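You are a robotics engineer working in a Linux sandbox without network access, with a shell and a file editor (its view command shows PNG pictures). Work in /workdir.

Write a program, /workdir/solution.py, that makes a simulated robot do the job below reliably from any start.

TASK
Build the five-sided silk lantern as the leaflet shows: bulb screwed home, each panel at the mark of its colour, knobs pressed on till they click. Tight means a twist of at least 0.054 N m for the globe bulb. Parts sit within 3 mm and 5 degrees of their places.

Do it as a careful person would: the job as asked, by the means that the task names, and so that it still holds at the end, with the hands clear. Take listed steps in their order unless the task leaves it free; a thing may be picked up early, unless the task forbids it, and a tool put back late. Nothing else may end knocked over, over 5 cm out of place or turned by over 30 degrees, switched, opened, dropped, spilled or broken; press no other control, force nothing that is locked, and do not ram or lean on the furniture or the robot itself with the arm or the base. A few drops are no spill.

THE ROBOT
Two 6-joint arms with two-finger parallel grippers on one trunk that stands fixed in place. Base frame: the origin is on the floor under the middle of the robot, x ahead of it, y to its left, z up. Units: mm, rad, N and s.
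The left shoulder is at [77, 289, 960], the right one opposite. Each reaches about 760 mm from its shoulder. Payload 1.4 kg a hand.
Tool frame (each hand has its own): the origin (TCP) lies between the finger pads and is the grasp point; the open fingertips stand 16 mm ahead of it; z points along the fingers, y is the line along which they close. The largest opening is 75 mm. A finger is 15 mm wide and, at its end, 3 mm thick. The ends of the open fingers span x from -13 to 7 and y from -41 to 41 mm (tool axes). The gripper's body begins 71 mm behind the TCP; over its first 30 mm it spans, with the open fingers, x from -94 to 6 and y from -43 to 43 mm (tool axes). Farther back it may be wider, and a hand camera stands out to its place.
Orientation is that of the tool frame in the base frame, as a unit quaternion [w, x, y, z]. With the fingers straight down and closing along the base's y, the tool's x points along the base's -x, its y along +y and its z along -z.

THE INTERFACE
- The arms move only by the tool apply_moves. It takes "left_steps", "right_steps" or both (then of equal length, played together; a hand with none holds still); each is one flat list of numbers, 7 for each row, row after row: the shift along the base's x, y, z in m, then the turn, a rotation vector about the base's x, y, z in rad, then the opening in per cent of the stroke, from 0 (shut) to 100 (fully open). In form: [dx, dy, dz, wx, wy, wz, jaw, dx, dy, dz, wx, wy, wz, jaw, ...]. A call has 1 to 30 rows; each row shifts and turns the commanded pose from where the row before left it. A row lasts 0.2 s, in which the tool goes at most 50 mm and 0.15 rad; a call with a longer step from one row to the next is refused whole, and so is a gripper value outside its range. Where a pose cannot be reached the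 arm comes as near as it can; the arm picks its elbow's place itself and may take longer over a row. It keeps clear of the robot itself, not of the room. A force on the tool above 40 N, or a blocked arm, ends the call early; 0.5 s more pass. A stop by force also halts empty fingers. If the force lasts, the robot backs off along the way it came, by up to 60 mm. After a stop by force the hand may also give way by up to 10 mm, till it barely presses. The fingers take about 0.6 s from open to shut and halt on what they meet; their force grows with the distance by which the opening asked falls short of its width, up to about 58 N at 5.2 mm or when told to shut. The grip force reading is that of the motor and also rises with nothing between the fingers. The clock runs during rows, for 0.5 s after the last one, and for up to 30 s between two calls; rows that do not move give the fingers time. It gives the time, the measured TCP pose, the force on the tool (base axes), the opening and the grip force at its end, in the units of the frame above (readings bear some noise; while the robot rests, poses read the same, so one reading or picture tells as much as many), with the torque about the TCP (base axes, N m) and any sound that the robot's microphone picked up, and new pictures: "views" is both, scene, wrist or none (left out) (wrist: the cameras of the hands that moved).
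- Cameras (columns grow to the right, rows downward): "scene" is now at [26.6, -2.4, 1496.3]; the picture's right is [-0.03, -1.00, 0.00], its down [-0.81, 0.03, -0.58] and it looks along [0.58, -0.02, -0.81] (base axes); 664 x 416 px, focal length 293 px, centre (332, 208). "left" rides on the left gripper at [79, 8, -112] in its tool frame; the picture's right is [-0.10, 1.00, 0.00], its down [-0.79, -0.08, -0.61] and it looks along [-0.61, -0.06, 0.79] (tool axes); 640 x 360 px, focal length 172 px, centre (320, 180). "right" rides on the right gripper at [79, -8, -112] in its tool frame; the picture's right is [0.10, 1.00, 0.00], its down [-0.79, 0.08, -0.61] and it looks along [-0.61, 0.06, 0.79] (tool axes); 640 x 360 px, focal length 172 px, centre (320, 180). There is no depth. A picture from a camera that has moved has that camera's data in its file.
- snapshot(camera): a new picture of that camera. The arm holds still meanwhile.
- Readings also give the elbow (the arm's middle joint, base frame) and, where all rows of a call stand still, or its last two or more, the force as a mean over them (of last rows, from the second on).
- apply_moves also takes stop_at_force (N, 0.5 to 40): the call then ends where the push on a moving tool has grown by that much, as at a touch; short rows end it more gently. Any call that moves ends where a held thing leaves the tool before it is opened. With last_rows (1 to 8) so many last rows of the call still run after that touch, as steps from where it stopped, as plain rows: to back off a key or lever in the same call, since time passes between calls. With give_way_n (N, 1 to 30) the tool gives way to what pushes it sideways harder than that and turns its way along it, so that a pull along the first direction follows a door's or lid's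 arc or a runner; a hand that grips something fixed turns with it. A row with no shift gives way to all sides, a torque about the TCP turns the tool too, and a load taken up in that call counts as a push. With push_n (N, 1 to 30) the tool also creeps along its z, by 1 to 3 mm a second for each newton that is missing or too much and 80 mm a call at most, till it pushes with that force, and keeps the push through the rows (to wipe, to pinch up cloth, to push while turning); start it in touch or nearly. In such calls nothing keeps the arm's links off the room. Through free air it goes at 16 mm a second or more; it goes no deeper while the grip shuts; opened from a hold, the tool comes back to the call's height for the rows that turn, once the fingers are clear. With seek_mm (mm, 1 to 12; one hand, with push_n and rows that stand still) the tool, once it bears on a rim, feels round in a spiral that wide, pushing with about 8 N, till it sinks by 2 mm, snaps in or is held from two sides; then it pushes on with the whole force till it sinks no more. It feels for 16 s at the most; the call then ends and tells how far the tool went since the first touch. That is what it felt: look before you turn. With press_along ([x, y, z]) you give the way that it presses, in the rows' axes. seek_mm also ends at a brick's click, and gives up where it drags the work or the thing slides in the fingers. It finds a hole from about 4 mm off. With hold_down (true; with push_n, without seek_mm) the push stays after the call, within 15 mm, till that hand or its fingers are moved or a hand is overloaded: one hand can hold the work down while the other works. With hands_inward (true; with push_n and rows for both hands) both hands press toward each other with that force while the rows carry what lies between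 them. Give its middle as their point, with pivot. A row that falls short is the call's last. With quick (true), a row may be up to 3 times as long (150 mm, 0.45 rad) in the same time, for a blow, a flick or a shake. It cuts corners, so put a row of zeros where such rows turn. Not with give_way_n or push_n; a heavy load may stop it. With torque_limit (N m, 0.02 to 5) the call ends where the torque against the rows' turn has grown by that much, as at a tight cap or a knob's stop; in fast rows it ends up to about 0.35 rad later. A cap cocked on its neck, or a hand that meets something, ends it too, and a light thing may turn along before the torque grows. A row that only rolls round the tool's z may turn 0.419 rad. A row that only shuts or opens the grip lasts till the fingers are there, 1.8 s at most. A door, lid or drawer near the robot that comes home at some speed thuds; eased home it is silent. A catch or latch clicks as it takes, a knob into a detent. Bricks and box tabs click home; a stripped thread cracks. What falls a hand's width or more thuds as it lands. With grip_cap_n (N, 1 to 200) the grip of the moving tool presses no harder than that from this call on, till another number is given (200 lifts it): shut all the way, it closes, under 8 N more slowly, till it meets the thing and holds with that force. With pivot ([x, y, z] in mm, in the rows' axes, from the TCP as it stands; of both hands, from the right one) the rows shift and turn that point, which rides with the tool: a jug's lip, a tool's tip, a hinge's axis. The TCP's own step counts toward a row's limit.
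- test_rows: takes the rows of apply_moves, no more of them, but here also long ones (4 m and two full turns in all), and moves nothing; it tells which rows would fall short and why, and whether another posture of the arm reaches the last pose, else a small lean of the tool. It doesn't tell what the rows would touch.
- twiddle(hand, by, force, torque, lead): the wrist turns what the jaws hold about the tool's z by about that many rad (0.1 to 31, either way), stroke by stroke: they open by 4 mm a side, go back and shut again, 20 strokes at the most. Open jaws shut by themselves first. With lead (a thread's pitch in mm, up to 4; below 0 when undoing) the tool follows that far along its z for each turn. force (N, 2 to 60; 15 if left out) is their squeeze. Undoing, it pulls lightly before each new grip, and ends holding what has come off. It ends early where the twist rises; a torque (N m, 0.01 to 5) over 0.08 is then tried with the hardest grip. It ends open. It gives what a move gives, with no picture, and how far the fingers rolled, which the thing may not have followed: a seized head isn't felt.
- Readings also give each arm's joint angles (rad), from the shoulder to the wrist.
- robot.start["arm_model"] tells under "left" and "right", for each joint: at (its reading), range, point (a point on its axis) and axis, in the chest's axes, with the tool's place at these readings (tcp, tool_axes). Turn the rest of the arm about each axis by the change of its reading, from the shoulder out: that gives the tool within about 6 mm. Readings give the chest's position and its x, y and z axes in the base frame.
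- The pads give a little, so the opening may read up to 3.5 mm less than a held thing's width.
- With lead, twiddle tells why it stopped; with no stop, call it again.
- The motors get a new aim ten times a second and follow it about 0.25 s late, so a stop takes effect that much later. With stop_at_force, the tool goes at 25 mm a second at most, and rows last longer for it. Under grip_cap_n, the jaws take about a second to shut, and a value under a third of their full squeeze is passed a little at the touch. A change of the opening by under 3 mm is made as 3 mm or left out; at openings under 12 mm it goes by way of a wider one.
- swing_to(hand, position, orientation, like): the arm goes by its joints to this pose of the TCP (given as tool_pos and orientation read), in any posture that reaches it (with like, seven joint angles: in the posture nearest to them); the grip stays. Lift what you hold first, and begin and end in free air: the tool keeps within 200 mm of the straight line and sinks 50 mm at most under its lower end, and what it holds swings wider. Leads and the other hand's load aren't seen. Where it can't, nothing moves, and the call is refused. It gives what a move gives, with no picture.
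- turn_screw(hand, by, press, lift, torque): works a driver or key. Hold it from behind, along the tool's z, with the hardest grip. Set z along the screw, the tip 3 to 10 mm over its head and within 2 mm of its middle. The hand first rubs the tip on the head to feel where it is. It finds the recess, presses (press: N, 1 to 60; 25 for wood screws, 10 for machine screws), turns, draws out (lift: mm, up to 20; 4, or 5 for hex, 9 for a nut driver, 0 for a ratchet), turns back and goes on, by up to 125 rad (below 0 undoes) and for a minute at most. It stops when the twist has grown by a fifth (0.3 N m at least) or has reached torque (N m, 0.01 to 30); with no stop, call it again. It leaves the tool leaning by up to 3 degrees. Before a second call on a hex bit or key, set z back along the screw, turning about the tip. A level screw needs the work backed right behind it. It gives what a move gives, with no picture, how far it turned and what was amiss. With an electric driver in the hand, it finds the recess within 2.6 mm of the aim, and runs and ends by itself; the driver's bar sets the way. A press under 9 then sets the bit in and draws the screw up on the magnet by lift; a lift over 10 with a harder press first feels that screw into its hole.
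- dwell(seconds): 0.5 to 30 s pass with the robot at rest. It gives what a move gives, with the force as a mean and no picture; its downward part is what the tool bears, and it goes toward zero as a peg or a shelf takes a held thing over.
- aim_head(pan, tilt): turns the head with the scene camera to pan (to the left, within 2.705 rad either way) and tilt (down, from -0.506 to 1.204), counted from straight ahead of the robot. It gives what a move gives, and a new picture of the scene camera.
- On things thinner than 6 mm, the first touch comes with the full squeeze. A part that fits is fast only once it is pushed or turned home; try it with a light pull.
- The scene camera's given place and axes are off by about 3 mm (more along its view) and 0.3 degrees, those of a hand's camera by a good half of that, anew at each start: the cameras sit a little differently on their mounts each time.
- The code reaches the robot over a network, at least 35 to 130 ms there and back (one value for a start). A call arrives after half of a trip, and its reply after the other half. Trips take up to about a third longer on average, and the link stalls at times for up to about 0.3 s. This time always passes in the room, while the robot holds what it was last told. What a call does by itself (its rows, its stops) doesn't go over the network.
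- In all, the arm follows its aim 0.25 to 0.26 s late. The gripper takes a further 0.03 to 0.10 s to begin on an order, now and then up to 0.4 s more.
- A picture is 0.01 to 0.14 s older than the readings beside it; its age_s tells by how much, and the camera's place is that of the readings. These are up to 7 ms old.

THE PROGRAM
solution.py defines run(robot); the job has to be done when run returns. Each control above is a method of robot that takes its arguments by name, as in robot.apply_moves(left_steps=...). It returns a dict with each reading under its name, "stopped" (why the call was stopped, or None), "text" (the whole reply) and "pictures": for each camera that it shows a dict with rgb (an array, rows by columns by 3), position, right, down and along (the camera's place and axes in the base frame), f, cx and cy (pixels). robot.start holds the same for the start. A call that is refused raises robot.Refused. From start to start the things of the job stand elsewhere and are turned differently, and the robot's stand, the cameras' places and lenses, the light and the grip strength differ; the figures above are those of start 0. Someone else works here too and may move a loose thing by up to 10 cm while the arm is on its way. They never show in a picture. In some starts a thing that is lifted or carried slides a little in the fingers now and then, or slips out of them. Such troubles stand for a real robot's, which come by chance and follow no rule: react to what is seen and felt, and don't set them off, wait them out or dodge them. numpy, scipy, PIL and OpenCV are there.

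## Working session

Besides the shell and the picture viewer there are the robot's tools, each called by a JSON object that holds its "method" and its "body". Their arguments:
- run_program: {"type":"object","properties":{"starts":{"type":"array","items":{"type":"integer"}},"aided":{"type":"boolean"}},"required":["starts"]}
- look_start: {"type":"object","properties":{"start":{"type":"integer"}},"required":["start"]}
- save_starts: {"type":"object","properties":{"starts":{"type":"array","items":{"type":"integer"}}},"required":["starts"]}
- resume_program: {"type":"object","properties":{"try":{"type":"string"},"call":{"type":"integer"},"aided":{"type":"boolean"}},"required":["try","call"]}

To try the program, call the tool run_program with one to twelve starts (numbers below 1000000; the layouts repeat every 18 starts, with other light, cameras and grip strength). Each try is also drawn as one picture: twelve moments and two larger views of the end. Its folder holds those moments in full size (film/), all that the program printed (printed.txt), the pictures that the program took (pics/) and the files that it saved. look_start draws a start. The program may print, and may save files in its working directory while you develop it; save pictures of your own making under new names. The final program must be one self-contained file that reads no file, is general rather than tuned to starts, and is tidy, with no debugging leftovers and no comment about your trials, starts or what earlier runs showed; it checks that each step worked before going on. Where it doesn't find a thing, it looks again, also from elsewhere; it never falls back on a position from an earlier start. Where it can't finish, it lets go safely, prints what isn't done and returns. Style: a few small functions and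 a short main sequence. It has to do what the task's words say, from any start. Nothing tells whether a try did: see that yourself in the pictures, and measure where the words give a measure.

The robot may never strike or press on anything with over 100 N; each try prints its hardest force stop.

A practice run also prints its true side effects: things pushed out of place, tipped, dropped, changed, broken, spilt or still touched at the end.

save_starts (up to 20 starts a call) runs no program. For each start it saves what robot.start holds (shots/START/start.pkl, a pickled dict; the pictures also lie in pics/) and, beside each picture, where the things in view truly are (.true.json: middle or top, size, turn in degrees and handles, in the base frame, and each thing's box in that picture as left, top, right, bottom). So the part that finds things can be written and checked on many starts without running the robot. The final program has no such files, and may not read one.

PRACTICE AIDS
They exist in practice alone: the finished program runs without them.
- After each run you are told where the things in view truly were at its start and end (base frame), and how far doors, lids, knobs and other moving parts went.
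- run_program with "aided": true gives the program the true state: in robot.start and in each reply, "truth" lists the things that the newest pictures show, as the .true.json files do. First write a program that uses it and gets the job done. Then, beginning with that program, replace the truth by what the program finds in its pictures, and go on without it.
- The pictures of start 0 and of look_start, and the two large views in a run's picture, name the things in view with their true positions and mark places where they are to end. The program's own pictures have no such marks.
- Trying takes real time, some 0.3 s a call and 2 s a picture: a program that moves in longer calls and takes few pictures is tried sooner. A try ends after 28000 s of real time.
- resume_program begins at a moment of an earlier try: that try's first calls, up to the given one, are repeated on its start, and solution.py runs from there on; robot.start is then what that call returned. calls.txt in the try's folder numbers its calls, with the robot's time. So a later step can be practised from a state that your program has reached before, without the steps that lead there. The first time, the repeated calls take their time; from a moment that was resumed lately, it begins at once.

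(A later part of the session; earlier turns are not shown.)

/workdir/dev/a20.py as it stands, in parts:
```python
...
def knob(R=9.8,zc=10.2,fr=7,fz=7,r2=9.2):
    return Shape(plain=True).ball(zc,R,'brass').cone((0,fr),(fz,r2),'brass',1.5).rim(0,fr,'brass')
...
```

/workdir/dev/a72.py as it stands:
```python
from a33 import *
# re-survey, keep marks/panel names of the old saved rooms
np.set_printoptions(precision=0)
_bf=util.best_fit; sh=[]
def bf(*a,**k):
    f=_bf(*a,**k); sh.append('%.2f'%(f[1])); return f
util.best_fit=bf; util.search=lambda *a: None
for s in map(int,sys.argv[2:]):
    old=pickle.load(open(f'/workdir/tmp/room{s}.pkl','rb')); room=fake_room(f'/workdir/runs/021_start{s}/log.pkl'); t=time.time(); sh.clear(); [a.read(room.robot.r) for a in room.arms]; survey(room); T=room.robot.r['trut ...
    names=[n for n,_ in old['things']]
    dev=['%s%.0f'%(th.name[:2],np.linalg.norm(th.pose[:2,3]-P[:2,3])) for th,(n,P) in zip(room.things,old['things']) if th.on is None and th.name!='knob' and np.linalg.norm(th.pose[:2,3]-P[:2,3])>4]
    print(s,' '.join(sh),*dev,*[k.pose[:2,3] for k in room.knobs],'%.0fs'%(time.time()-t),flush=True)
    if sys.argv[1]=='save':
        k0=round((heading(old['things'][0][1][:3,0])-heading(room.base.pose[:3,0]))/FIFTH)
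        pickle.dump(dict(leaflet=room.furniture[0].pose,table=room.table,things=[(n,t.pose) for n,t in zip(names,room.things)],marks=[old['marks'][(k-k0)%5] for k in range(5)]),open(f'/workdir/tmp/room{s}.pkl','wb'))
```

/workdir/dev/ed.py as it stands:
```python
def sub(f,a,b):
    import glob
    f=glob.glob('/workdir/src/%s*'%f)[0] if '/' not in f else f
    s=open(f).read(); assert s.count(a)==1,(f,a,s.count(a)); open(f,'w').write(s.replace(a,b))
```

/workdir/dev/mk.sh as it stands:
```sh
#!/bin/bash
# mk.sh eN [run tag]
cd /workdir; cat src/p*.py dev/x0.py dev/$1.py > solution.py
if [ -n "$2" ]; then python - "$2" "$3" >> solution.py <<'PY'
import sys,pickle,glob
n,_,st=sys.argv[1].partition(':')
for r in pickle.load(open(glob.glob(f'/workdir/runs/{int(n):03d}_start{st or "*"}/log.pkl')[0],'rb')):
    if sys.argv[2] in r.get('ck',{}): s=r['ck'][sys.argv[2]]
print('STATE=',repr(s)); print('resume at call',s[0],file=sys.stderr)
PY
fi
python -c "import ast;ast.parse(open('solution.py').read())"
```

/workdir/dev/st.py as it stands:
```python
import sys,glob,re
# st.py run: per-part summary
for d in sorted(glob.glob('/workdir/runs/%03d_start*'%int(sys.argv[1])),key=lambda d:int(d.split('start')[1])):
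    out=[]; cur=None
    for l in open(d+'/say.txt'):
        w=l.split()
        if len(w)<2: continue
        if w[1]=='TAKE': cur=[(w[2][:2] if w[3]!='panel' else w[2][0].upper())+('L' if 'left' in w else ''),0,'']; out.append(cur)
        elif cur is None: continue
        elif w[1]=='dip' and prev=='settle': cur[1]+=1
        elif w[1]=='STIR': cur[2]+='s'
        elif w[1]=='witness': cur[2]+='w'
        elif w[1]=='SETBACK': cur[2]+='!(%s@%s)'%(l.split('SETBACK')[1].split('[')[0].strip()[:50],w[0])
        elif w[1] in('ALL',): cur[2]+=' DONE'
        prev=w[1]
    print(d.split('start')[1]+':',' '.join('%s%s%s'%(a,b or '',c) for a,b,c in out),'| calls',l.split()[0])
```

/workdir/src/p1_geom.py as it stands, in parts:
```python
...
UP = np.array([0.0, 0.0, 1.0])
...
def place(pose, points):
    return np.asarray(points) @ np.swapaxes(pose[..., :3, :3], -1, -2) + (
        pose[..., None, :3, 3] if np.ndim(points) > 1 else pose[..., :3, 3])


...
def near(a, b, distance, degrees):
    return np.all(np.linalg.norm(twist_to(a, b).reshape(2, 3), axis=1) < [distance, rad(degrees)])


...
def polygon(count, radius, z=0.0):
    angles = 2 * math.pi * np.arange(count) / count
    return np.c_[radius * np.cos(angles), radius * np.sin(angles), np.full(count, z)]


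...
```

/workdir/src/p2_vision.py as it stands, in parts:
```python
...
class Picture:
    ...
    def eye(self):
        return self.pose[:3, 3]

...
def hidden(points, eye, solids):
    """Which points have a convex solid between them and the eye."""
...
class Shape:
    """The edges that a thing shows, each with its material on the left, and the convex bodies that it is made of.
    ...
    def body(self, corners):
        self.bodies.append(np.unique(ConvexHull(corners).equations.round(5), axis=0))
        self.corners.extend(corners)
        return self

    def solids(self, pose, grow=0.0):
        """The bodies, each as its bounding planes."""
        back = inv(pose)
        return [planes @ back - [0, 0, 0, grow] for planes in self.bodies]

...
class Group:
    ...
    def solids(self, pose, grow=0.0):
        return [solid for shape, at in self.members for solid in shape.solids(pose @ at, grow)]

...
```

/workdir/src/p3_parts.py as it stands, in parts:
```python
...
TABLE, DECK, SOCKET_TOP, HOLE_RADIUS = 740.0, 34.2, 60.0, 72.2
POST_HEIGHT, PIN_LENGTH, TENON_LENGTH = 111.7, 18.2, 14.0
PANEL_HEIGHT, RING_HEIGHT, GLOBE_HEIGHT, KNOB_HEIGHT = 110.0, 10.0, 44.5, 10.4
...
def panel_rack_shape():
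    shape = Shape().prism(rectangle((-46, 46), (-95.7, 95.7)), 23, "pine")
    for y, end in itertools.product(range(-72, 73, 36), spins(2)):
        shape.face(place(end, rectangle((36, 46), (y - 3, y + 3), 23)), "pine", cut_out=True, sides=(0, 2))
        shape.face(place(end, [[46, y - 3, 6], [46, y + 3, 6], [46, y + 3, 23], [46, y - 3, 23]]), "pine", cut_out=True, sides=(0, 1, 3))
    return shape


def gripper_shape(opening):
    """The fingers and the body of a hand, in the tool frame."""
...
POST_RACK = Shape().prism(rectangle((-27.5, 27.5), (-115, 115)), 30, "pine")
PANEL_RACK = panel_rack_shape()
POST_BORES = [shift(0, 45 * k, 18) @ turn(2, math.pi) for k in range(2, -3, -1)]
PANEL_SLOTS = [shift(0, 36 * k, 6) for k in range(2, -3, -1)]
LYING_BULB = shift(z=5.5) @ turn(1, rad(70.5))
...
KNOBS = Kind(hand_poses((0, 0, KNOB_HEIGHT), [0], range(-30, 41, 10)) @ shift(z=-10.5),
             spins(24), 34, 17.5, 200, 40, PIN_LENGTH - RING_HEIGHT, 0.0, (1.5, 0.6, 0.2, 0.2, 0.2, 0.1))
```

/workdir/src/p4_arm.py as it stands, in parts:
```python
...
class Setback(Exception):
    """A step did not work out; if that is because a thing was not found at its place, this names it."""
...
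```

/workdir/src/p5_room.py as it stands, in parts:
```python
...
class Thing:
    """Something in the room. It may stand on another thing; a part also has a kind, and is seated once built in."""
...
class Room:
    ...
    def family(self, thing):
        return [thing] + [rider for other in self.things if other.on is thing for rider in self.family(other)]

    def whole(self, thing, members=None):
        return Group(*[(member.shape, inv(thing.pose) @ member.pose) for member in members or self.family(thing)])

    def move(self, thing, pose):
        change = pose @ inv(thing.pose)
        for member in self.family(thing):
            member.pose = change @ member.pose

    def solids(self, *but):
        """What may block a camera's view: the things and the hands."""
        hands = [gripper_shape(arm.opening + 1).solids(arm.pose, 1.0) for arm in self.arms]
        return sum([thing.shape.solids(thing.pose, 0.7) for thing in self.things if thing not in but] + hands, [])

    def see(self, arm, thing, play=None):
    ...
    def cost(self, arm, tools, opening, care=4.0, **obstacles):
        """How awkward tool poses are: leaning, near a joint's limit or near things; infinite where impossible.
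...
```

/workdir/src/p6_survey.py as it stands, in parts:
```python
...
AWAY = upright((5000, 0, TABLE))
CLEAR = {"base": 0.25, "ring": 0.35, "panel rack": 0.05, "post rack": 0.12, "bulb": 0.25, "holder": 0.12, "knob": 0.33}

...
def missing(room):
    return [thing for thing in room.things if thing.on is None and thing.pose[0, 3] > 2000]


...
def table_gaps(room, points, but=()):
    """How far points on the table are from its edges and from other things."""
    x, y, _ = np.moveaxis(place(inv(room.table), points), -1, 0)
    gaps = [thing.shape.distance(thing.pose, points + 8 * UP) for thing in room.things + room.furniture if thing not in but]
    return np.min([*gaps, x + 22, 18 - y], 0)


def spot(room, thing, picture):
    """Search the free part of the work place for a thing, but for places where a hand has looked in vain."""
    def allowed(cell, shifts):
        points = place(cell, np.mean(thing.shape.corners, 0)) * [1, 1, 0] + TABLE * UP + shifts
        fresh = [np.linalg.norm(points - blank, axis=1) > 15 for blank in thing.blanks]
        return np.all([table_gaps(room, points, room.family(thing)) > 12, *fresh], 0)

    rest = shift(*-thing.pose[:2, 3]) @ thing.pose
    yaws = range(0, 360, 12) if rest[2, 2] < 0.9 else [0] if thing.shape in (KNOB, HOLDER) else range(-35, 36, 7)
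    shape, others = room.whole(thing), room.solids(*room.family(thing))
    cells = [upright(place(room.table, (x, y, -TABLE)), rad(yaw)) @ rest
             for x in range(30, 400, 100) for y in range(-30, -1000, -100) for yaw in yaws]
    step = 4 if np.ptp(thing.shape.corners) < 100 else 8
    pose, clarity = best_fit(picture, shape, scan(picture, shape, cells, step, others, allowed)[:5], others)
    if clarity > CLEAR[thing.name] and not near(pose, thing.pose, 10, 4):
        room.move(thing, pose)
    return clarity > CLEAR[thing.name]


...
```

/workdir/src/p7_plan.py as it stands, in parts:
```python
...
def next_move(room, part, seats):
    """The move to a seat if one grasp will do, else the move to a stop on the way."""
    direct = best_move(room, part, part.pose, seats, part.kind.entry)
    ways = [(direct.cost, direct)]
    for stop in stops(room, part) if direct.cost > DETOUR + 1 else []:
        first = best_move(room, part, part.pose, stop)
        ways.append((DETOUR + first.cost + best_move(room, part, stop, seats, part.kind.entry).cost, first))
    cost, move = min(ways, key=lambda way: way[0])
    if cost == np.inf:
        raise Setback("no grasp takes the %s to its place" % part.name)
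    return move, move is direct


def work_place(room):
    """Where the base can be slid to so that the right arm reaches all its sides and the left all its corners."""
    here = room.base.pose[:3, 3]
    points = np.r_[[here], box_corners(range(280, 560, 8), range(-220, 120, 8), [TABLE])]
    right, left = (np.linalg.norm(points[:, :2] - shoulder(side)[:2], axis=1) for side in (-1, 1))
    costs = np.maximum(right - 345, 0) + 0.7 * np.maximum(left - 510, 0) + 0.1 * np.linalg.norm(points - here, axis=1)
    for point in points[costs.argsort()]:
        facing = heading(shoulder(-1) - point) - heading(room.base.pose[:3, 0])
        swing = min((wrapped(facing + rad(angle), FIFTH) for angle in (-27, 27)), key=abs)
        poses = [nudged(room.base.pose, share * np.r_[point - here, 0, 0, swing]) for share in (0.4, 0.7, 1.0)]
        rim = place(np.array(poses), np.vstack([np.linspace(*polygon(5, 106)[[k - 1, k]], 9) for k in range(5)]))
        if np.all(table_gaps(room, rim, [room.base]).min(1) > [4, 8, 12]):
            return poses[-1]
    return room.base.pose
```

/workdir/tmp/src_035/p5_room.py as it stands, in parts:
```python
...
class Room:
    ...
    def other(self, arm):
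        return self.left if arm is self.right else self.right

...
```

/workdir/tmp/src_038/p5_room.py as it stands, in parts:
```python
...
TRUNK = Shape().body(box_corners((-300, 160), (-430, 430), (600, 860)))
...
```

View /workdir/tmp/a.png

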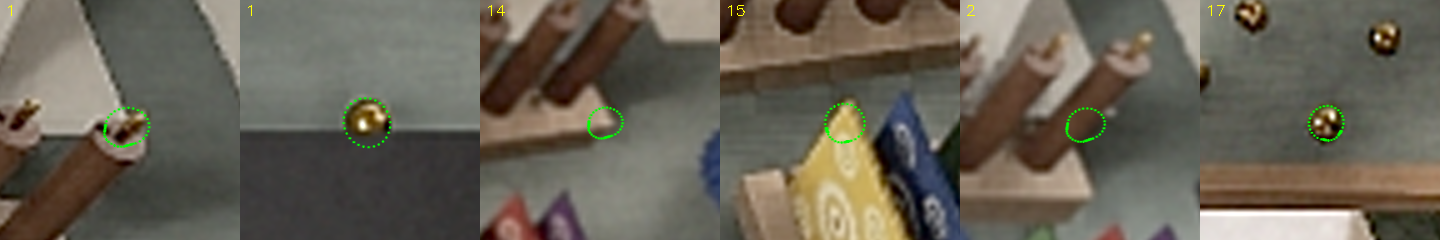

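```bash
cd /workdir/dev; cat > t.py <<'E'
from ed import sub
sub('p5','''    def solids(self, *but):
        """What may block a camera's view: the things and the hands."""
        hands = [gripper_shape(arm.opening + 1).solids(arm.pose, 1.0) for arm in self.arms]
        return sum([thing.shape.solids(thing.pose, 0.7) for thing in self.things if thing not in but] + hands, [])
''','''    def solids(self, *but, grow=0.7):
        """What may block a camera's view: the things and the hands."""
        hands = [gripper_shape(arm.opening + 1).solids(arm.pose, 1.0) for arm in self.arms]
        return sum([thing.shape.solids(thing.pose, grow) for thing in self.things if thing not in but] + hands, [])
''')
sub('p6','''    """Search the free part of the work place for a thing, but for places where a hand has looked in vain."""
    def allowed(cell, shifts):
        points = place(cell, np.mean(thing.shape.corners, 0)) * [1, 1, 0] + TABLE * UP + shifts
        fresh = [np.linalg.norm(points - blank, axis=1) > 15 for blank in thing.blanks]
        return np.all([table_gaps(room, points, room.family(thing)) > 12, *fresh], 0)
''','''    """Search the free and open part of the work place for a thing, but for places where a hand has looked in vain."""
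    def allowed(cell, shifts):
        middles = place(cell, np.mean(thing.shape.corners, 0)) + shifts
        points = middles * [1, 1, 0] + TABLE * UP
        fresh = [np.linalg.norm(points - blank, axis=1) > 15 for blank in thing.blanks]
        return np.all([table_gaps(room, points, family) > 12, ~hidden(middles, picture.eye, known), *fresh], 0)
''')
sub('p6','''    shape, others = room.whole(thing), room.solids(*room.family(thing))
''','''    family = room.family(thing)
    known = room.solids(*family, *missing(room, True), grow=5)
    shape, others = room.whole(thing), room.solids(*family) + TRUNK.solids(np.eye(4))
''')
sub('p6','''    known = room.solids(*family, *missing(room, True), grow=5)
''','''    known = room.solids(*family, *[other for other in room.things if other.root in missing(room)], grow=5)
''')
sub('p6','"knob": 0.33','"knob": 0.27')
sub('p3','''PANEL_RACK = panel_rack_shape()
''','''PANEL_RACK = panel_rack_shape()
LANTERN = Shape().body(np.r_[polygon(5, 106), polygon(5, 93, DECK + POST_HEIGHT + RING_HEIGHT + 2 * KNOB_HEIGHT)])
''')
sub('p7','''def work_place(room):''','''def crowds(room, pose):
    """Whether the finished lantern, in this pose, would keep the hands from a knob."""
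    scene = {"but": room.things, "also": [Thing("lantern", LANTERN, pose)]}
    grips = [(knob.pose @ KNOBS.turns)[:, None] @ KNOBS.grasps for knob in room.knobs if near(knob.pose, pose, 240, 360)]
    return any(min(room.cost(arm, tools, KNOBS.opening, **scene).min() for arm in room.arms) > 1.5 for tools in grips)


def work_place(room):''')
sub('p7','''.min(1) > [4, 8, 12]):
''','''.min(1) > [4, 8, 12]) and not crowds(room, poses[-1]):
''')
sub('p7','''        raise Setback("no grasp takes the %s to its place" % part.name)''','''        raise Setback("no grasp takes the %s to its place" % part.name, None if move.arm.held else part)''')
E
python t.py; export OMP_NUM_THREADS=1; (python a72.py save 0 1 2 3 4 5 6 7 8 > ../tmp/o1.txt &) ; python a72.py save 9 10 11 12 13 14 15 16 17 > ../tmp/o2.txt; sleep 15; cut -c1-200 ../tmp/o1.txt ../tmp/o2.txt
```

```text
0 0.79 0.57 0.82 0.16 0.32 0.74 0.81 0.89 0.85 0.74 0.69 0.65 [357. 332.] [464. 225.] [458. 172.] [380. 137.] [362.  31.] 60s
1 0.68 0.67 0.86 0.19 0.36 0.52 0.35 0.77 0.85 0.76 0.69 0.67 [283. 276.] [ 185. -128.] [233.  56.] [239. 147.] [227. 203.] 63s
2 0.77 0.50 0.75 0.20 0.30 0.64 0.26 0.72 0.68 0.65 0.48 0.43 bu5 [323. -28.] [338.  27.] [281.  41.] [327. 240.] [314. 146.] 65s
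3 0.76 0.56 0.60 0.19 0.25 0.74 0.29 0.82 0.67 0.68 0.65 0.50 [193. 256.] [255.  10.] [205.  63.] [265. 196.] [259. 110.] 53s
4 0.82 0.60 0.71 0.14 0.29 0.69 0.51 0.66 0.64 0.63 0.54 0.48 ho4 [398. 378.] [323.  64.] [449. 416.] [300. 185.] [335. 126.] 55s
5 0.57 0.49 0.77 0.17 0.24 0.72 0.43 0.68 0.64 0.53 0.45 0.45 [272.  34.] [343.  52.] [312. 216.] [345. 112.] [277.  98.] 57s
6 0.68 0.66 0.77 0.23 0.35 0.78 0.44 0.78 0.73 0.69 0.68 0.65 [237. 283.] [293. 180.] [265.  60.] [208. 137.] [223.  35.] 56s
7 0.81 0.61 0.77 0.16 0.38 0.76 0.68 0.82 0.81 0.77 0.76 0.74 [306. 258.] [350. 256.] [350. 165.] [390. 172.] [329. 111.] 50s
8 0.74 0.57 0.80 0.20 0.35 0.66 0.48 0.72 0.75 0.68 0.58 0.58 [255. -87.] [253. -24.] [246. 216.] [246.  74.] [242. 154.] 54s
9 0.81 0.47 0.72 0.15 0.27 0.72 0.42 0.83 0.75 0.73 0.71 0.56 [384. 134.] [320. 386.] [376. 384.] [377. 227.] [322. 115.] 61s
10 0.78 0.59 0.74 0.14 0.35 0.65 0.70 0.75 0.71 0.66 0.66 0.65 [332. 138.] [322. 255.] [260. 185.] [310.  80.] [278. 327.] 64s
11 0.68 0.44 0.74 0.15 0.34 0.63 0.37 0.78 0.72 0.72 0.67 0.62 [329. -58.] [371.   7.] [351. 141.] [336. 305.] [351.  74.] 64s
12 0.69 0.64 0.69 0.09 0.27 0.84 0.78 0.72 0.71 0.68 0.57 0.66 [218. 345.] [244. 464.] [239. 245.] [201. 141.] [190. 235.] 54s
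13 0.73 0.61 0.76 0.20 0.22 0.69 0.28 0.61 0.59 0.47 0.44 0.38 [209. 304.] [226.  91.] [274.  64.] [256.  17.] [242. 136.] 57s
14 0.77 0.59 0.69 0.14 0.26 0.72 0.43 0.77 0.75 0.63 0.59 0.50 [361. 336.] [292. 237.] [299.  66.] [329. 123.] [249.  64.] 56s
15 0.62 0.61 0.70 0.17 0.36 0.74 0.59 0.72 0.73 0.71 0.64 0.55 [297. 210.] [302. 263.] [270. 370.] [226. 223.] [200.  80.] 56s
16 0.83 0.61 0.68 0.19 0.30 0.44 0.41 0.77 0.75 0.71 0.58 0.56 [395. 289.] [395. 187.] [325. 243.] [374. 129.] [332. 140.] 51s
17 0.73 0.58 0.82 0.14 0.31 0.70 0.46 0.65 0.63 0.56 0.53 0.32 [441. 473.] [415. 165.] [390. 277.] [432. 248.] [358. 194.] 54s
```

```bash
cd /workdir/dev; export OMP_NUM_THREADS=1; rm -rf ../tmp/src_040; cp -r ../src ../tmp/src_040; (nohup python dry.py 1 4 5 14 17 0 2 3 6 7 8 9 10 11 12 13 15 16 > ../tmp/dry.txt 2>&1 &) ; ./mk.sh e20; sleep 100; cat ../tmp/dry.txt | cut -c1-420
```

```text
1 bu:l0.8(24>50) !!the bulb would topple ['set_bulb', 'build_in', 'steady'] calls 32 3s
4 bu:l2.2(28>70) !!the bulb would topple ['set_bulb', 'build_in', 'steady'] calls 35 1s
5 !!no grasp takes the bulb to its place ['set_bulb', 'build_in', 'bring', 'next_move'] calls 16 4s
14 bu:l0.8(17>60) !!the bulb would topple ['set_bulb', 'build_in', 'steady'] calls 33 1s
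17 !!no grasp takes the bulb to its place ['set_bulb', 'build_in', 'bring', 'next_move'] calls 18 2s
0 bu:l0.8(33>50) !!the bulb would topple ['set_bulb', 'build_in', 'steady'] calls 33 2s
2 bu:l0.9(51>20) !!the bulb would topple ['set_bulb', 'build_in', 'steady'] calls 31 1s
3 bu:l0.7(30>40) !!the bulb would topple ['set_bulb', 'build_in', 'steady'] calls 31 1s
6 bu:l0.6(21>50) !!the bulb would topple ['set_bulb', 'build_in', 'steady'] calls 31 1s
7 bu:l0.6(31>40) !!the bulb would topple ['set_bulb', 'build_in', 'steady'] calls 32 1s
8 bu:l2.1(14>70) po:r0.1(0>0) po:r0.1(0>0) po:r0.2(10>10) po:r0.1(0>0) po:r0.1(0>0) ye:r0.5(10>10) bl:r0.4(20>20) gr:r0.3(10>10) re:r0.3(10>10) pu:r0.3(10>10) ri:r0.2(10>10) kn:r0.5(0>0) kn:r0.5(0>0) kn:r0.7(10>10) kn:r1.0(20>20) kn:l1.6(40>40) calls 364 23s
9 bu:l0.8(33>50) !!the bulb would topple ['set_bulb', 'build_in', 'steady'] calls 33 1s
10 bu:l0.7(41>30) !!the bulb would topple ['set_bulb', 'build_in', 'steady'] calls 33 2s
11 bu:l0.6(31>40) !!the bulb would topple ['set_bulb', 'build_in', 'steady'] calls 32 2s
12 bu:l0.8(17>60) po:r0.3(20>20) po:r0.2(0>0) po:r0.2(10>10) po:r0.2(10>10) po:r0.1(0>0) ye:r0.7(20>20) pu:r1.4(30>30) gr:r0.4(10>10) re:r0.3(10>10) bl:r0.5(20>20) ri:l0.1(0>0) kn:l0.5(0>0) kn:l1.2(20>20) kn:l0.6(0>0) kn:l1.2(20>20) kn:l1.2(20>20) calls 360 43s
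13 bu:l0.8(39>40) !!the bulb would topple ['set_bulb', 'build_in', 'steady'] calls 31 1s
15 bu:l0.8(11>60) !!the bulb would topple ['set_bulb', 'build_in', 'steady'] calls 33 1s
```

{"method": "run_program", "body": {"starts": [6,10,2,0,7,9], "aided": true}}

```text
start 6: the program ran to its end; ended at 1502 s after 958 calls; force stops 0; side effects: none; picture: runs/040_start6/film.png
truly, at the start (base frame, mm): lantern base middle [321.0, -136.0, 770.0], turned 111.0 degrees; grooved post middle [449.0, -342.0, 816.0], turned 172.0 degrees; blue silk panel middle [309.0, -394.0, 801.0], turned -7.0 degrees; grooved post middle [442.0, -386.0, 816.0], turned 172.0 degrees; red silk panel middle [300.0, -470.0, 801.0], turned -7.0 degrees; grooved post middle [436.0, -431.0, 816.0], turned 172.0 degrees; yellow silk panel middle [313.0, -362.0, 801.0], turned -7.0 degrees; grooved post middle [430.0, -476.0, 816.0], turned 172.0 degrees; green silk panel middle [304.0, -434.0, 801.0], turned -7.0 degrees; grooved post middle [424.0, -520.0, 816.0], turned 172.0 degrees; purple silk panel middle [297.0, -501.0, 801.0], turned -7.0 degrees; five-sided crown ring middle [420.0, 119.0, 745.0], turned -88.0 degrees; globe bulb middle [292.0, 283.0, 757.0], turned 178.0 degrees; brass ball knob middle [221.0, 34.0, 750.0], turned 27.0 degrees; brass ball knob middle [264.0, 59.0, 750.0], turned -60.0 degrees; brass ball knob middle [206.0, 137.0, 750.0], turned 35.0 degrees
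truly, at the end (base frame, mm): lantern base middle [321.0, -131.0, 770.0], turned 98.0 degrees; grooved post middle [382.0, -79.0, 832.0], turned 44.0 degrees; blue silk panel middle [289.0, -171.0, 829.0], turned -45.0 degrees; grooved post middle [395.0, -163.0, 832.0], turned -28.0 degrees; red silk panel middle [356.0, -182.0, 829.0], turned 27.0 degrees; grooved post middle [299.0, -65.0, 832.0], turned 116.0 degrees; yellow silk panel middle [388.0, -121.0, 829.0], turned 99.0 degrees; grooved post middle [319.0, -201.0, 832.0], turned -99.0 degrees; green silk panel middle [340.0, -72.0, 829.0], turned -10.0 degrees; grooved post middle [259.0, -140.0, 832.0], turned -172.0 degrees; purple silk panel middle [279.0, -103.0, 829.0], turned 62.0 degrees; five-sided crown ring middle [337.0, -123.0, 890.0], turned -46.0 degrees; globe bulb middle [331.0, -129.0, 818.0], turned 119.0 degrees; brass ball knob middle [395.0, -163.0, 905.0], turned -59.0 degrees; brass ball knob middle [382.0, -80.0, 905.0], turned -145.0 degrees; brass ball knob middle [259.0, -140.0, 905.0], turned -3.0 degrees
697   [apply_moves]  heard: snap
735   [apply_moves]  heard: snap
799   [apply_moves]  heard: snap
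Trying again, as the knob is not where it was
886   [apply_moves]  heard: snap
Trying again, as the knob is nowhere to be seen
954   [apply_moves]  heard: snap
The lantern is built.

start 10: the program ran to its end; ended at 1283 s after 794 calls; force stops 0; side effects: none; picture: runs/040_start10/film.png
truly, at the start (base frame, mm): lantern base middle [450.0, -13.0, 770.0], turned -90.0 degrees; grooved post middle [502.0, -164.0, 816.0], turned 173.0 degrees; blue silk panel middle [352.0, -230.0, 801.0], turned 16.0 degrees; grooved post middle [497.0, -208.0, 816.0], turned 173.0 degrees; red silk panel middle [373.0, -304.0, 801.0], turned 16.0 degrees; grooved post middle [491.0, -253.0, 816.0], turned 173.0 degrees; yellow silk panel middle [343.0, -200.0, 801.0], turned 16.0 degrees; grooved post middle [486.0, -298.0, 816.0], turned 173.0 degrees; green silk panel middle [363.0, -269.0, 801.0], turned 16.0 degrees; grooved post middle [481.0, -342.0, 816.0], turned 173.0 degrees; purple silk panel middle [381.0, -334.0, 801.0], turned 16.0 degrees; five-sided crown ring middle [467.0, 236.0, 745.0], turned -89.0 degrees; globe bulb middle [392.0, 357.0, 756.0], turned -100.0 degrees; brass ball knob middle [311.0, 77.0, 750.0], turned -146.0 degrees; brass ball knob middle [334.0, 134.0, 750.0], turned 155.0 degrees; brass ball knob middle [323.0, 251.0, 750.0], turned 176.0 degrees
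truly, at the end (base frame, mm): lantern base middle [351.0, -58.0, 770.0], turned -111.0 degrees; grooved post middle [386.0, 1.0, 832.0], turned 51.0 degrees; blue silk panel middle [398.0, -39.0, 829.0], turned 106.0 degrees; grooved post middle [409.0, -80.0, 832.0], turned -20.0 degrees; red silk panel middle [344.0, 4.0, 829.0], turned -3.0 degrees; grooved post middle [302.0, 6.0, 832.0], turned 123.0 degrees; yellow silk panel middle [287.0, -34.0, 829.0], turned 69.0 degrees; grooved post middle [338.0, -127.0, 832.0], turned -93.0 degrees; green silk panel middle [305.0, -100.0, 829.0], turned -39.0 degrees; grooved post middle [272.0, -74.0, 832.0], turned -165.0 degrees; purple silk panel middle [373.0, -104.0, 829.0], turned 34.0 degrees; five-sided crown ring middle [340.0, -64.0, 890.0], turned 177.0 degrees; globe bulb middle [341.0, -55.0, 818.0], turned 144.0 degrees; brass ball knob middle [386.0, 1.0, 905.0], turned -26.0 degrees; brass ball knob middle [338.0, -127.0, 905.0], turned 126.0 degrees; brass ball knob middle [302.0, 6.0, 905.0], turned 67.0 degrees
Trying again, as no way for the right arm
518   [apply_moves] stopped in row 5 (left hand): the held thing left the tool; the commanded pose is now the measured one stopped in row 5 (left hand): the held thing left the tool; the commanded pos
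Trying again, as the left arm was stopped: stopped in row 5 (left hand): the held thing left the tool; the commanded pose is now the measured one
Trying again, as the ring is not where it was
Trying again, as the ring is not home
639   [apply_moves]  heard: snap
677   [apply_moves]  heard: snap
710   [apply_moves]  heard: snap
751   [apply_moves]  heard: snap
790   [apply_moves]  heard: snap
The lantern is built.

start 2: the program ran to its end; ended at 1126 s after 721 calls; force stops 0; side effects: none; picture: runs/040_start2/film.png
truly, at the start (base frame, mm): lantern base middle [385.0, -187.0, 770.0], turned -173.0 degrees; grooved post middle [513.0, -349.0, 816.0], turned 180.0 degrees; blue silk panel middle [376.0, -417.0, 801.0], turned 1.0 degrees; grooved post middle [513.0, -394.0, 816.0], turned 180.0 degrees; red silk panel middle [377.0, -494.0, 801.0], turned 1.0 degrees; grooved post middle [512.0, -439.0, 816.0], turned 180.0 degrees; yellow silk panel middle [375.0, -386.0, 801.0], turned 1.0 degrees; grooved post middle [512.0, -484.0, 816.0], turned 180.0 degrees; green silk panel middle [376.0, -458.0, 801.0], turned 1.0 degrees; grooved post middle [512.0, -529.0, 816.0], turned 180.0 degrees; purple silk panel middle [378.0, -525.0, 801.0], turned 1.0 degrees; five-sided crown ring middle [462.0, 75.0, 745.0], turned -90.0 degrees; globe bulb middle [445.0, 250.0, 756.0], turned 75.0 degrees; brass ball knob middle [333.0, 23.0, 750.0], turned 107.0 degrees; brass ball knob middle [319.0, -32.0, 750.0], turned -75.0 degrees; brass ball knob middle [276.0, 38.0, 750.0], turned -139.0 degrees
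truly, at the end (base frame, mm): lantern base middle [348.0, -163.0, 770.0], turned 162.0 degrees; grooved post middle [410.0, -111.0, 832.0], turned 35.0 degrees; blue silk panel middle [369.0, -209.0, 829.0], turned 18.0 degrees; grooved post middle [410.0, -196.0, 832.0], turned -36.0 degrees; red silk panel middle [409.0, -154.0, 829.0], turned 90.0 degrees; grooved post middle [329.0, -84.0, 832.0], turned 107.0 degrees; yellow silk panel middle [370.0, -98.0, 829.0], turned -19.0 degrees; grooved post middle [329.0, -222.0, 832.0], turned -108.0 degrees; green silk panel middle [304.0, -119.0, 829.0], turned 53.0 degrees; grooved post middle [279.0, -153.0, 832.0], turned 180.0 degrees; purple silk panel middle [303.0, -187.0, 829.0], turned -54.0 degrees; five-sided crown ring middle [359.0, -148.0, 890.0], turned -54.0 degrees; globe bulb middle [351.0, -153.0, 818.0], turned 86.0 degrees; brass ball knob middle [329.0, -84.0, 905.0], turned 59.0 degrees; brass ball knob middle [410.0, -111.0, 905.0], turned -49.0 degrees; brass ball knob middle [329.0, -222.0, 905.0], turned -7.0 degrees
525   [apply_moves]  heard: snap
Trying again, as the knob is not where it was
578   [apply_moves]  heard: snap
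620   [apply_moves]  heard: snap
675   [apply_moves]  heard: snap
717   [apply_moves]  heard: snap
The lantern is built.

start 0: the program ran to its end; ended at 1715 s after 1073 calls; force stops 0; side effects: none; picture: runs/040_start0/film.png
truly, at the start (base frame, mm): lantern base middle [547.0, -46.0, 770.0], turned -94.0 degrees; grooved post middle [610.0, -222.0, 816.0], turned 175.0 degrees; blue silk panel middle [437.0, -288.0, 801.0], turned -10.0 degrees; grooved post middle [606.0, -267.0, 816.0], turned 175.0 degrees; red silk panel middle [424.0, -364.0, 801.0], turned -10.0 degrees; grooved post middle [603.0, -312.0, 816.0], turned 175.0 degrees; yellow silk panel middle [443.0, -257.0, 801.0], turned -10.0 degrees; grooved post middle [599.0, -357.0, 816.0], turned 175.0 degrees; green silk panel middle [430.0, -328.0, 801.0], turned -10.0 degrees; grooved post middle [595.0, -402.0, 816.0], turned 175.0 degrees; purple silk panel middle [418.0, -395.0, 801.0], turned -10.0 degrees; five-sided crown ring middle [580.0, 177.0, 745.0], turned -89.0 degrees; globe bulb middle [564.0, 357.0, 756.0], turned 150.0 degrees; brass ball knob middle [360.0, 29.0, 750.0], turned -43.0 degrees; brass ball knob middle [457.0, 170.0, 750.0], turned -114.0 degrees; brass ball knob middle [379.0, 136.0, 750.0], turned -147.0 degrees
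truly, at the end (base frame, mm): lantern base middle [444.0, -104.0, 770.0], turned -72.0 degrees; grooved post middle [503.0, -85.0, 832.0], turned 18.0 degrees; blue silk panel middle [469.0, -60.0, 829.0], turned -36.0 degrees; grooved post middle [435.0, -35.0, 832.0], turned 90.0 degrees; red silk panel middle [400.0, -59.0, 829.0], turned 35.0 degrees; grooved post middle [476.0, -165.0, 832.0], turned -55.0 degrees; yellow silk panel middle [378.0, -124.0, 829.0], turned 108.0 degrees; grooved post middle [365.0, -84.0, 832.0], turned 162.0 degrees; green silk panel middle [434.0, -165.0, 829.0], turned -1.0 degrees; grooved post middle [391.0, -164.0, 832.0], turned -126.0 degrees; purple silk panel middle [490.0, -125.0, 829.0], turned 71.0 degrees; five-sided crown ring middle [439.0, -114.0, 890.0], turned -145.0 degrees; globe bulb middle [434.0, -107.0, 818.0], turned 139.0 degrees; brass ball knob middle [391.0, -164.0, 905.0], turned -60.0 degrees; brass ball knob middle [435.0, -35.0, 905.0], turned -133.0 degrees; brass ball knob middle [379.0, 136.0, 750.0], turned -147.0 degrees
Trying again, as the post does not go in
Trying again, as the knob is not where it was
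866   [apply_moves]  heard: snap
918   [apply_moves]  heard: snap
959   [apply_moves]  heard: snap
1002   [apply_moves] stopped in row 6 (left hand): the arm was blocked; the commanded pose is now the measured one heard: snap stopped in row 6 (left hand): the arm was blocked; the commanded pose is 
Trying again, as the left arm was stopped: stopped in row 6 (left hand): the arm was blocked; the commanded pose is now the measured one
Trying again, as the knob is not where it was
Trying again, as the knob is not where it was
Trying again, as the knob is not where it was
Trying again, as no grasp takes the knob to its place
Trying again, as no grasp takes the knob to its place
Giving up, as no grasp takes the knob to its place. Not done: set_knob, set_knob

start 7: the program ran to its end; ended at 1435 s after 915 calls; force stops 0; side effects: none; picture: runs/040_start7/film.png
truly, at the start (base frame, mm): lantern base middle [473.0, -95.0, 770.0], turned 168.0 degrees; grooved post middle [547.0, -285.0, 816.0], turned 176.0 degrees; blue silk panel middle [384.0, -298.0, 801.0], turned 25.0 degrees; grooved post middle [544.0, -330.0, 816.0], turned 176.0 degrees; red silk panel middle [416.0, -368.0, 801.0], turned 25.0 degrees; grooved post middle [541.0, -375.0, 816.0], turned 176.0 degrees; yellow silk panel middle [370.0, -270.0, 801.0], turned 25.0 degrees; grooved post middle [538.0, -420.0, 816.0], turned 176.0 degrees; green silk panel middle [401.0, -335.0, 801.0], turned 25.0 degrees; grooved post middle [535.0, -464.0, 816.0], turned 176.0 degrees; purple silk panel middle [430.0, -396.0, 801.0], turned 25.0 degrees; five-sided crown ring middle [515.0, 188.0, 745.0], turned -89.0 degrees; globe bulb middle [544.0, 345.0, 756.0], turned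 124.0 degrees; brass ball knob middle [334.0, 108.0, 750.0], turned 158.0 degrees; brass ball knob middle [355.0, 162.0, 750.0], turned -82.0 degrees; brass ball knob middle [395.0, 170.0, 750.0], turned 23.0 degrees
truly, at the end (base frame, mm): lantern base middle [388.0, -116.0, 770.0], turned 168.0 degrees; grooved post middle [443.0, -57.0, 832.0], turned 43.0 degrees; blue silk panel middle [414.0, -158.0, 829.0], turned 24.0 degrees; grooved post middle [453.0, -141.0, 832.0], turned -30.0 degrees; red silk panel middle [448.0, -99.0, 829.0], turned 96.0 degrees; grooved post middle [361.0, -40.0, 832.0], turned 114.0 degrees; yellow silk panel middle [402.0, -48.0, 829.0], turned -11.0 degrees; grooved post middle [375.0, -176.0, 832.0], turned -102.0 degrees; green silk panel middle [340.0, -77.0, 829.0], turned 60.0 degrees; grooved post middle [318.0, -114.0, 832.0], turned -174.0 degrees; purple silk panel middle [347.0, -145.0, 829.0], turned -47.0 degrees; five-sided crown ring middle [398.0, -109.0, 890.0], turned -120.0 degrees; globe bulb middle [390.0, -106.0, 818.0], turned 72.0 degrees; brass ball knob middle [443.0, -57.0, 905.0], turned 111.0 degrees; brass ball knob middle [375.0, -176.0, 905.0], turned -159.0 degrees; brass ball knob middle [453.0, -141.0, 905.0], turned 1.0 degrees
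Trying again, as the knob is not where it was
635   [apply_moves]  heard: snap
677   [apply_moves]  heard: snap
Trying again, as the knob is not where it was
735   [apply_moves]  heard: snap
Trying again, as the knob is not where it was
Trying again, as no grasp takes the knob to its place
811   [apply_moves]  heard: snap
Trying again, as the knob is not where it was
Trying again, as no grasp takes the knob to its place
911   [apply_moves]  heard: snap
The lantern is built.

start 9: the program ran to its end; ended at 1288 s after 780 calls; force stops 0; side effects: none; picture: runs/040_start9/film.png
truly, at the start (base frame, mm): lantern base middle [427.0, -33.0, 770.0], turned 97.0 degrees; grooved post middle [566.0, -243.0, 816.0], turned 172.0 degrees; blue silk panel middle [418.0, -281.0, 801.0], turned -8.0 degrees; grooved post middle [559.0, -287.0, 816.0], turned 172.0 degrees; red silk panel middle [407.0, -357.0, 801.0], turned -8.0 degrees; grooved post middle [553.0, -332.0, 816.0], turned 172.0 degrees; yellow silk panel middle [422.0, -250.0, 801.0], turned -8.0 degrees; grooved post middle [546.0, -376.0, 816.0], turned 172.0 degrees; green silk panel middle [412.0, -321.0, 801.0], turned -8.0 degrees; grooved post middle [540.0, -421.0, 816.0], turned 172.0 degrees; purple silk panel middle [403.0, -388.0, 801.0], turned -8.0 degrees; five-sided crown ring middle [511.0, 231.0, 745.0], turned -83.0 degrees; globe bulb middle [514.0, 412.0, 756.0], turned 62.0 degrees; brass ball knob middle [321.0, 112.0, 750.0], turned -5.0 degrees; brass ball knob middle [384.0, 132.0, 750.0], turned -64.0 degrees; brass ball knob middle [377.0, 223.0, 750.0], turned 17.0 degrees
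truly, at the end (base frame, mm): lantern base middle [383.0, -88.0, 770.0], turned 92.0 degrees; grooved post middle [449.0, -43.0, 832.0], turned 38.0 degrees; blue silk panel middle [347.0, -124.0, 829.0], turned -52.0 degrees; grooved post middle [453.0, -127.0, 832.0], turned -34.0 degrees; red silk panel middle [413.0, -142.0, 829.0], turned 20.0 degrees; grooved post middle [368.0, -20.0, 832.0], turned 110.0 degrees; yellow silk panel middle [451.0, -86.0, 829.0], turned 92.0 degrees; grooved post middle [373.0, -157.0, 832.0], turned -106.0 degrees; green silk panel middle [409.0, -31.0, 829.0], turned -16.0 degrees; grooved post middle [321.0, -91.0, 832.0], turned -178.0 degrees; purple silk panel middle [344.0, -55.0, 829.0], turned 56.0 degrees; five-sided crown ring middle [400.0, -92.0, 890.0], turned -123.0 degrees; globe bulb middle [393.0, -88.0, 818.0], turned -62.0 degrees; brass ball knob middle [321.0, -91.0, 905.0], turned 152.0 degrees; brass ball knob middle [373.0, -157.0, 905.0], turned -101.0 degrees; brass ball knob middle [368.0, -20.0, 905.0], turned -4.0 degrees
Trying again, as the bulb is not home
597   [apply_moves]  heard: snap
642   [apply_moves]  heard: snap
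681   [apply_moves]  heard: snap
734   [apply_moves]  heard: snap
776   [apply_moves]  heard: snap
The lantern is built.
```

```bash
cd /workdir/dev; python st.py 40; awk '$1>=960' ../runs/040_start0/say.txt | cut -c1-170 | head -70
```

```text
0: buL1w po po1ss po2 po12w!(the post does not go in@423)s po1 po1 Y1 B1 G1 R1 P3w riL4 knL!(the knob is not where it was@823) knL1 knL2 kn1 knL1!(the left arm was stopped: stopped in row 6 (left h@1002) kn!(the knob is not where it was@1013) kn!(the knob is not where it was@1031) kn!(the knob is not where it was@1061)!(no grasp takes the knob to its place@1065)!(no grasp takes the knob to its place@1066)!(FINAL no grasp takes the knob to its place@1072) | calls 1073
2: buL1w po1 po1 po1 po1 po1 Y1 B1 G1 R2 P1 ri1 kn1 knL!(the knob is not where it was@531) kn1 kn1 kn2 knL1 DONE | calls 721
6: buL1w po1 po1 po1 po1 po1 Y1 B1 G1 R3ws P1w ri7 kn1 knL1 kn2 kn!(the knob is not where it was@820) kn2!(the knob is nowhere to be seen@904) kn1 DONE | calls 958
7: buL1w po1 po1 po1 po1 po1 Y1 B1 G1 R1 P4w riL1 kn!(the knob is not where it was@549) knL4 knL1 kn!(the knob is not where it was@696) kn1 kn!(the knob is not where it was@755)!(no grasp takes the knob to its place@759) kn2 kn!(the knob is not where it was@838)!(no grasp takes the knob to its place@842) kn2 DONE | calls 915
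9: buL1w!(the bulb is not home@66) bu1w po2 po1 po1 po1 po1 Y1 B1 G1 R1 P1 riL1 knL1 kn2 kn1 knL2 knL1 DONE | calls 780
10: buL1w po4w po1 po1 po1 po1!(no way for the right arm@312) Y1 B1w G1 R1 P1 riL!(the left arm was stopped: stopped in row 5 (left h@518) riL!(the ring is not where it was@524) riL2!(the ring is not home@570) riL1 knL1 knL1 kn1 kn1 kn1 DONE | calls 794
960    bear [-0.6 0.2 1.4 -0.0 -0.4 0.0] F [-0.3 0.2 0.6] o 18.1
962    truth knob [-57.9 -41.0 165.0] y-78 t0; knob [22.9 68.4 165.0] y-151 t0;
962 CHECKPOINT s19
962 TAKE knob left cost 1.6 lean 40 40 [357.2 332.3 740.0]
965     l see knob 36/0.82 [-4.1 2.5 -3.2 0.1 0.4 0.1] 
968     l see knob 34/0.79 [0.3 0.5 0.3 0.0 0.0 0.0] 
975   table felt dz -0.4 F [0.4 0.8 -1.0]
976     l see knob 30/0.68 [0.6 -1.2 -0.5 0.0 0.1 -0.1] 
978   gripped 17.6 [0.8 0.0 0.7 0.0 0.3 0.0] F [-0.6 0.5 2.8]
980     l held knob 27/0.68 [0.4 -0.2 0.0 0.0 0.0 -0.0] 
982     l see ring 287/0.70 [2.3 -1.2 5.1 -0.4 0.2 0.1] 
982     l held knob 29/0.71 [0.0 -0.3 0.0 0.0 0.0 -0.0] 
986    glide [-1.3 -0.5 16.5 0.0 0.2 -0.1] F [0.5 1.4 0.1] o 17.6
987     l see ring 289/0.72 [-3.0 -2.3 0.1 -0.2 0.1 -0.1] 
987     l held knob 26/0.65 [0.0 -0.0 0.0 0.0 0.0 -0.0] 
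994    settle [-1.3 -0.0 13.6 -0.0 0.5 0.0] F [-1.2 -0.4 0.4] o 17.6
995    dip [-1.8 0.1 7.1 -0.1 1.1 -0.1] F [-1.8 -0.1 0.2] o 17.6
997    dip [-2.3 0.1 2.5 -0.1 1.6 -0.1] F [-1.7 -0.6 0.3] o 17.6
998    glide [1.4 0.5 3.1 0.0 -0.2 -0.0] F [2.3 -0.1 1.8] o 17.6
999    bear [-0.5 0.6 0.4 0.2 -0.2 -0.0] F [1.6 0.2 8.3] o 17.6
1000    bear [-0.8 0.4 -0.6 0.1 -0.1 -0.1] F [0.2 0.1 10.1] o 17.6
1001    bear [-2.2 0.2 -2.5 0.0 0.3 -0.1] F [-0.9 -0.3 12.4] o 17.6
1002   [apply_moves] stopped in row 6 (left hand): the arm was blocked; the commanded pose is now the measured one heard: snap stopped in row 6 (left hand): the arm was b
1002 SETBACK the left arm was stopped: stopped in row 6 (left hand): the arm was blocked; the commanded pose is now the measured one ['set_knob', 'build_in', 'press', 'be
1008   spot knob False [5000.0 0.0 740.0] 0.24
1010   spot knob True [453.7 21.4 740.3] 0.29
1010 TAKE knob right cost 1.8 lean 20 20 [453.7 21.4 740.3]
1013     r see knob 0/0.00 [0.0 0.0 0.0 0.0 0.0 0.0] BAD
1013 SETBACK the knob is not where it was ['set_knob', 'build_in', 'bring', 'take', 'close_in', 'approach', 'sight']
1017   spot knob False [5000.0 0.0 740.0] 0.20
1018   spot knob True [380.1 137.7 740.1] 0.80
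1018 TAKE knob right cost 1.3 lean 20 19 [380.1 137.7 740.1]
1020     r see knob 36/0.80 [1.7 1.4 5.5 0.5 -0.3 -0.0] 
1024     r see knob 38/0.84 [-1.2 1.2 1.5 0.0 -0.0 -0.0] 
1030   table felt dz -1.4 F [0.9 1.1 -0.8]
1031     r see knob 19/0.43 [-0.4 0.5 -0.7 -0.1 -0.0 -0.0] BAD
1031 SETBACK the knob is not where it was ['set_knob', 'build_in', 'bring', 'take', 'close_in', 'approach', 'sight']
1035   spot knob False [5000.0 0.0 740.0] 0.22
1036   spot knob False [5000.0 0.0 740.0] 0.20
1038   spot knob False [5000.0 0.0 740.0] 0.16
1040   spot knob False [5000.0 0.0 740.0] 0.06
1042   spot knob False [5000.0 0.0 740.0] 0.24
1045   spot knob True [366.8 124.5 740.2] 0.61
1045 TAKE knob right cost 1.4 lean 20 19 [366.8 124.5 740.2]
1047     r see knob 32/0.73 [7.5 5.9 5.7 0.9 -0.7 -0.2] 
1052     r see knob 36/0.80 [2.2 1.2 -0.9 0.0 -0.0 0.0] 
1060   table felt dz 4.3 F [0.3 1.5 -0.4]
1061     r see knob 13/0.30 [0.8 1.0 4.0 0.1 -0.1 0.0] BAD
1061 SETBACK the knob is not where it was ['set_knob', 'build_in', 'bring', 'take', 'close_in', 'approach', 'sight']
1065   spot knob True [696.6 415.9 740.0] 0.29
1065 SETBACK no grasp takes the knob to its place ['set_knob', 'build_in', 'bring', 'next_move']
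1066   spot knob True [684.7 413.1 740.0] 0.32
1066 SETBACK no grasp takes the knob to its place ['set_knob', 'build_in', 'bring', 'next_move']
1067   spot knob False [5000.0 0.0 740.0] 0.20
1068   spot knob False [5000.0 0.0 740.0] 0.22
1070   spot knob False [5000.0 0.0 740.0] 0.16
1072   spot knob True [485.1 322.1 740.1] 0.30
1072 SETBACK FINAL no grasp takes the knob to its place ['set_knob', 'build_in', 'bring', 'next_move']
1073 CHECKPOINT s20
1073 STOOD DOWN
```

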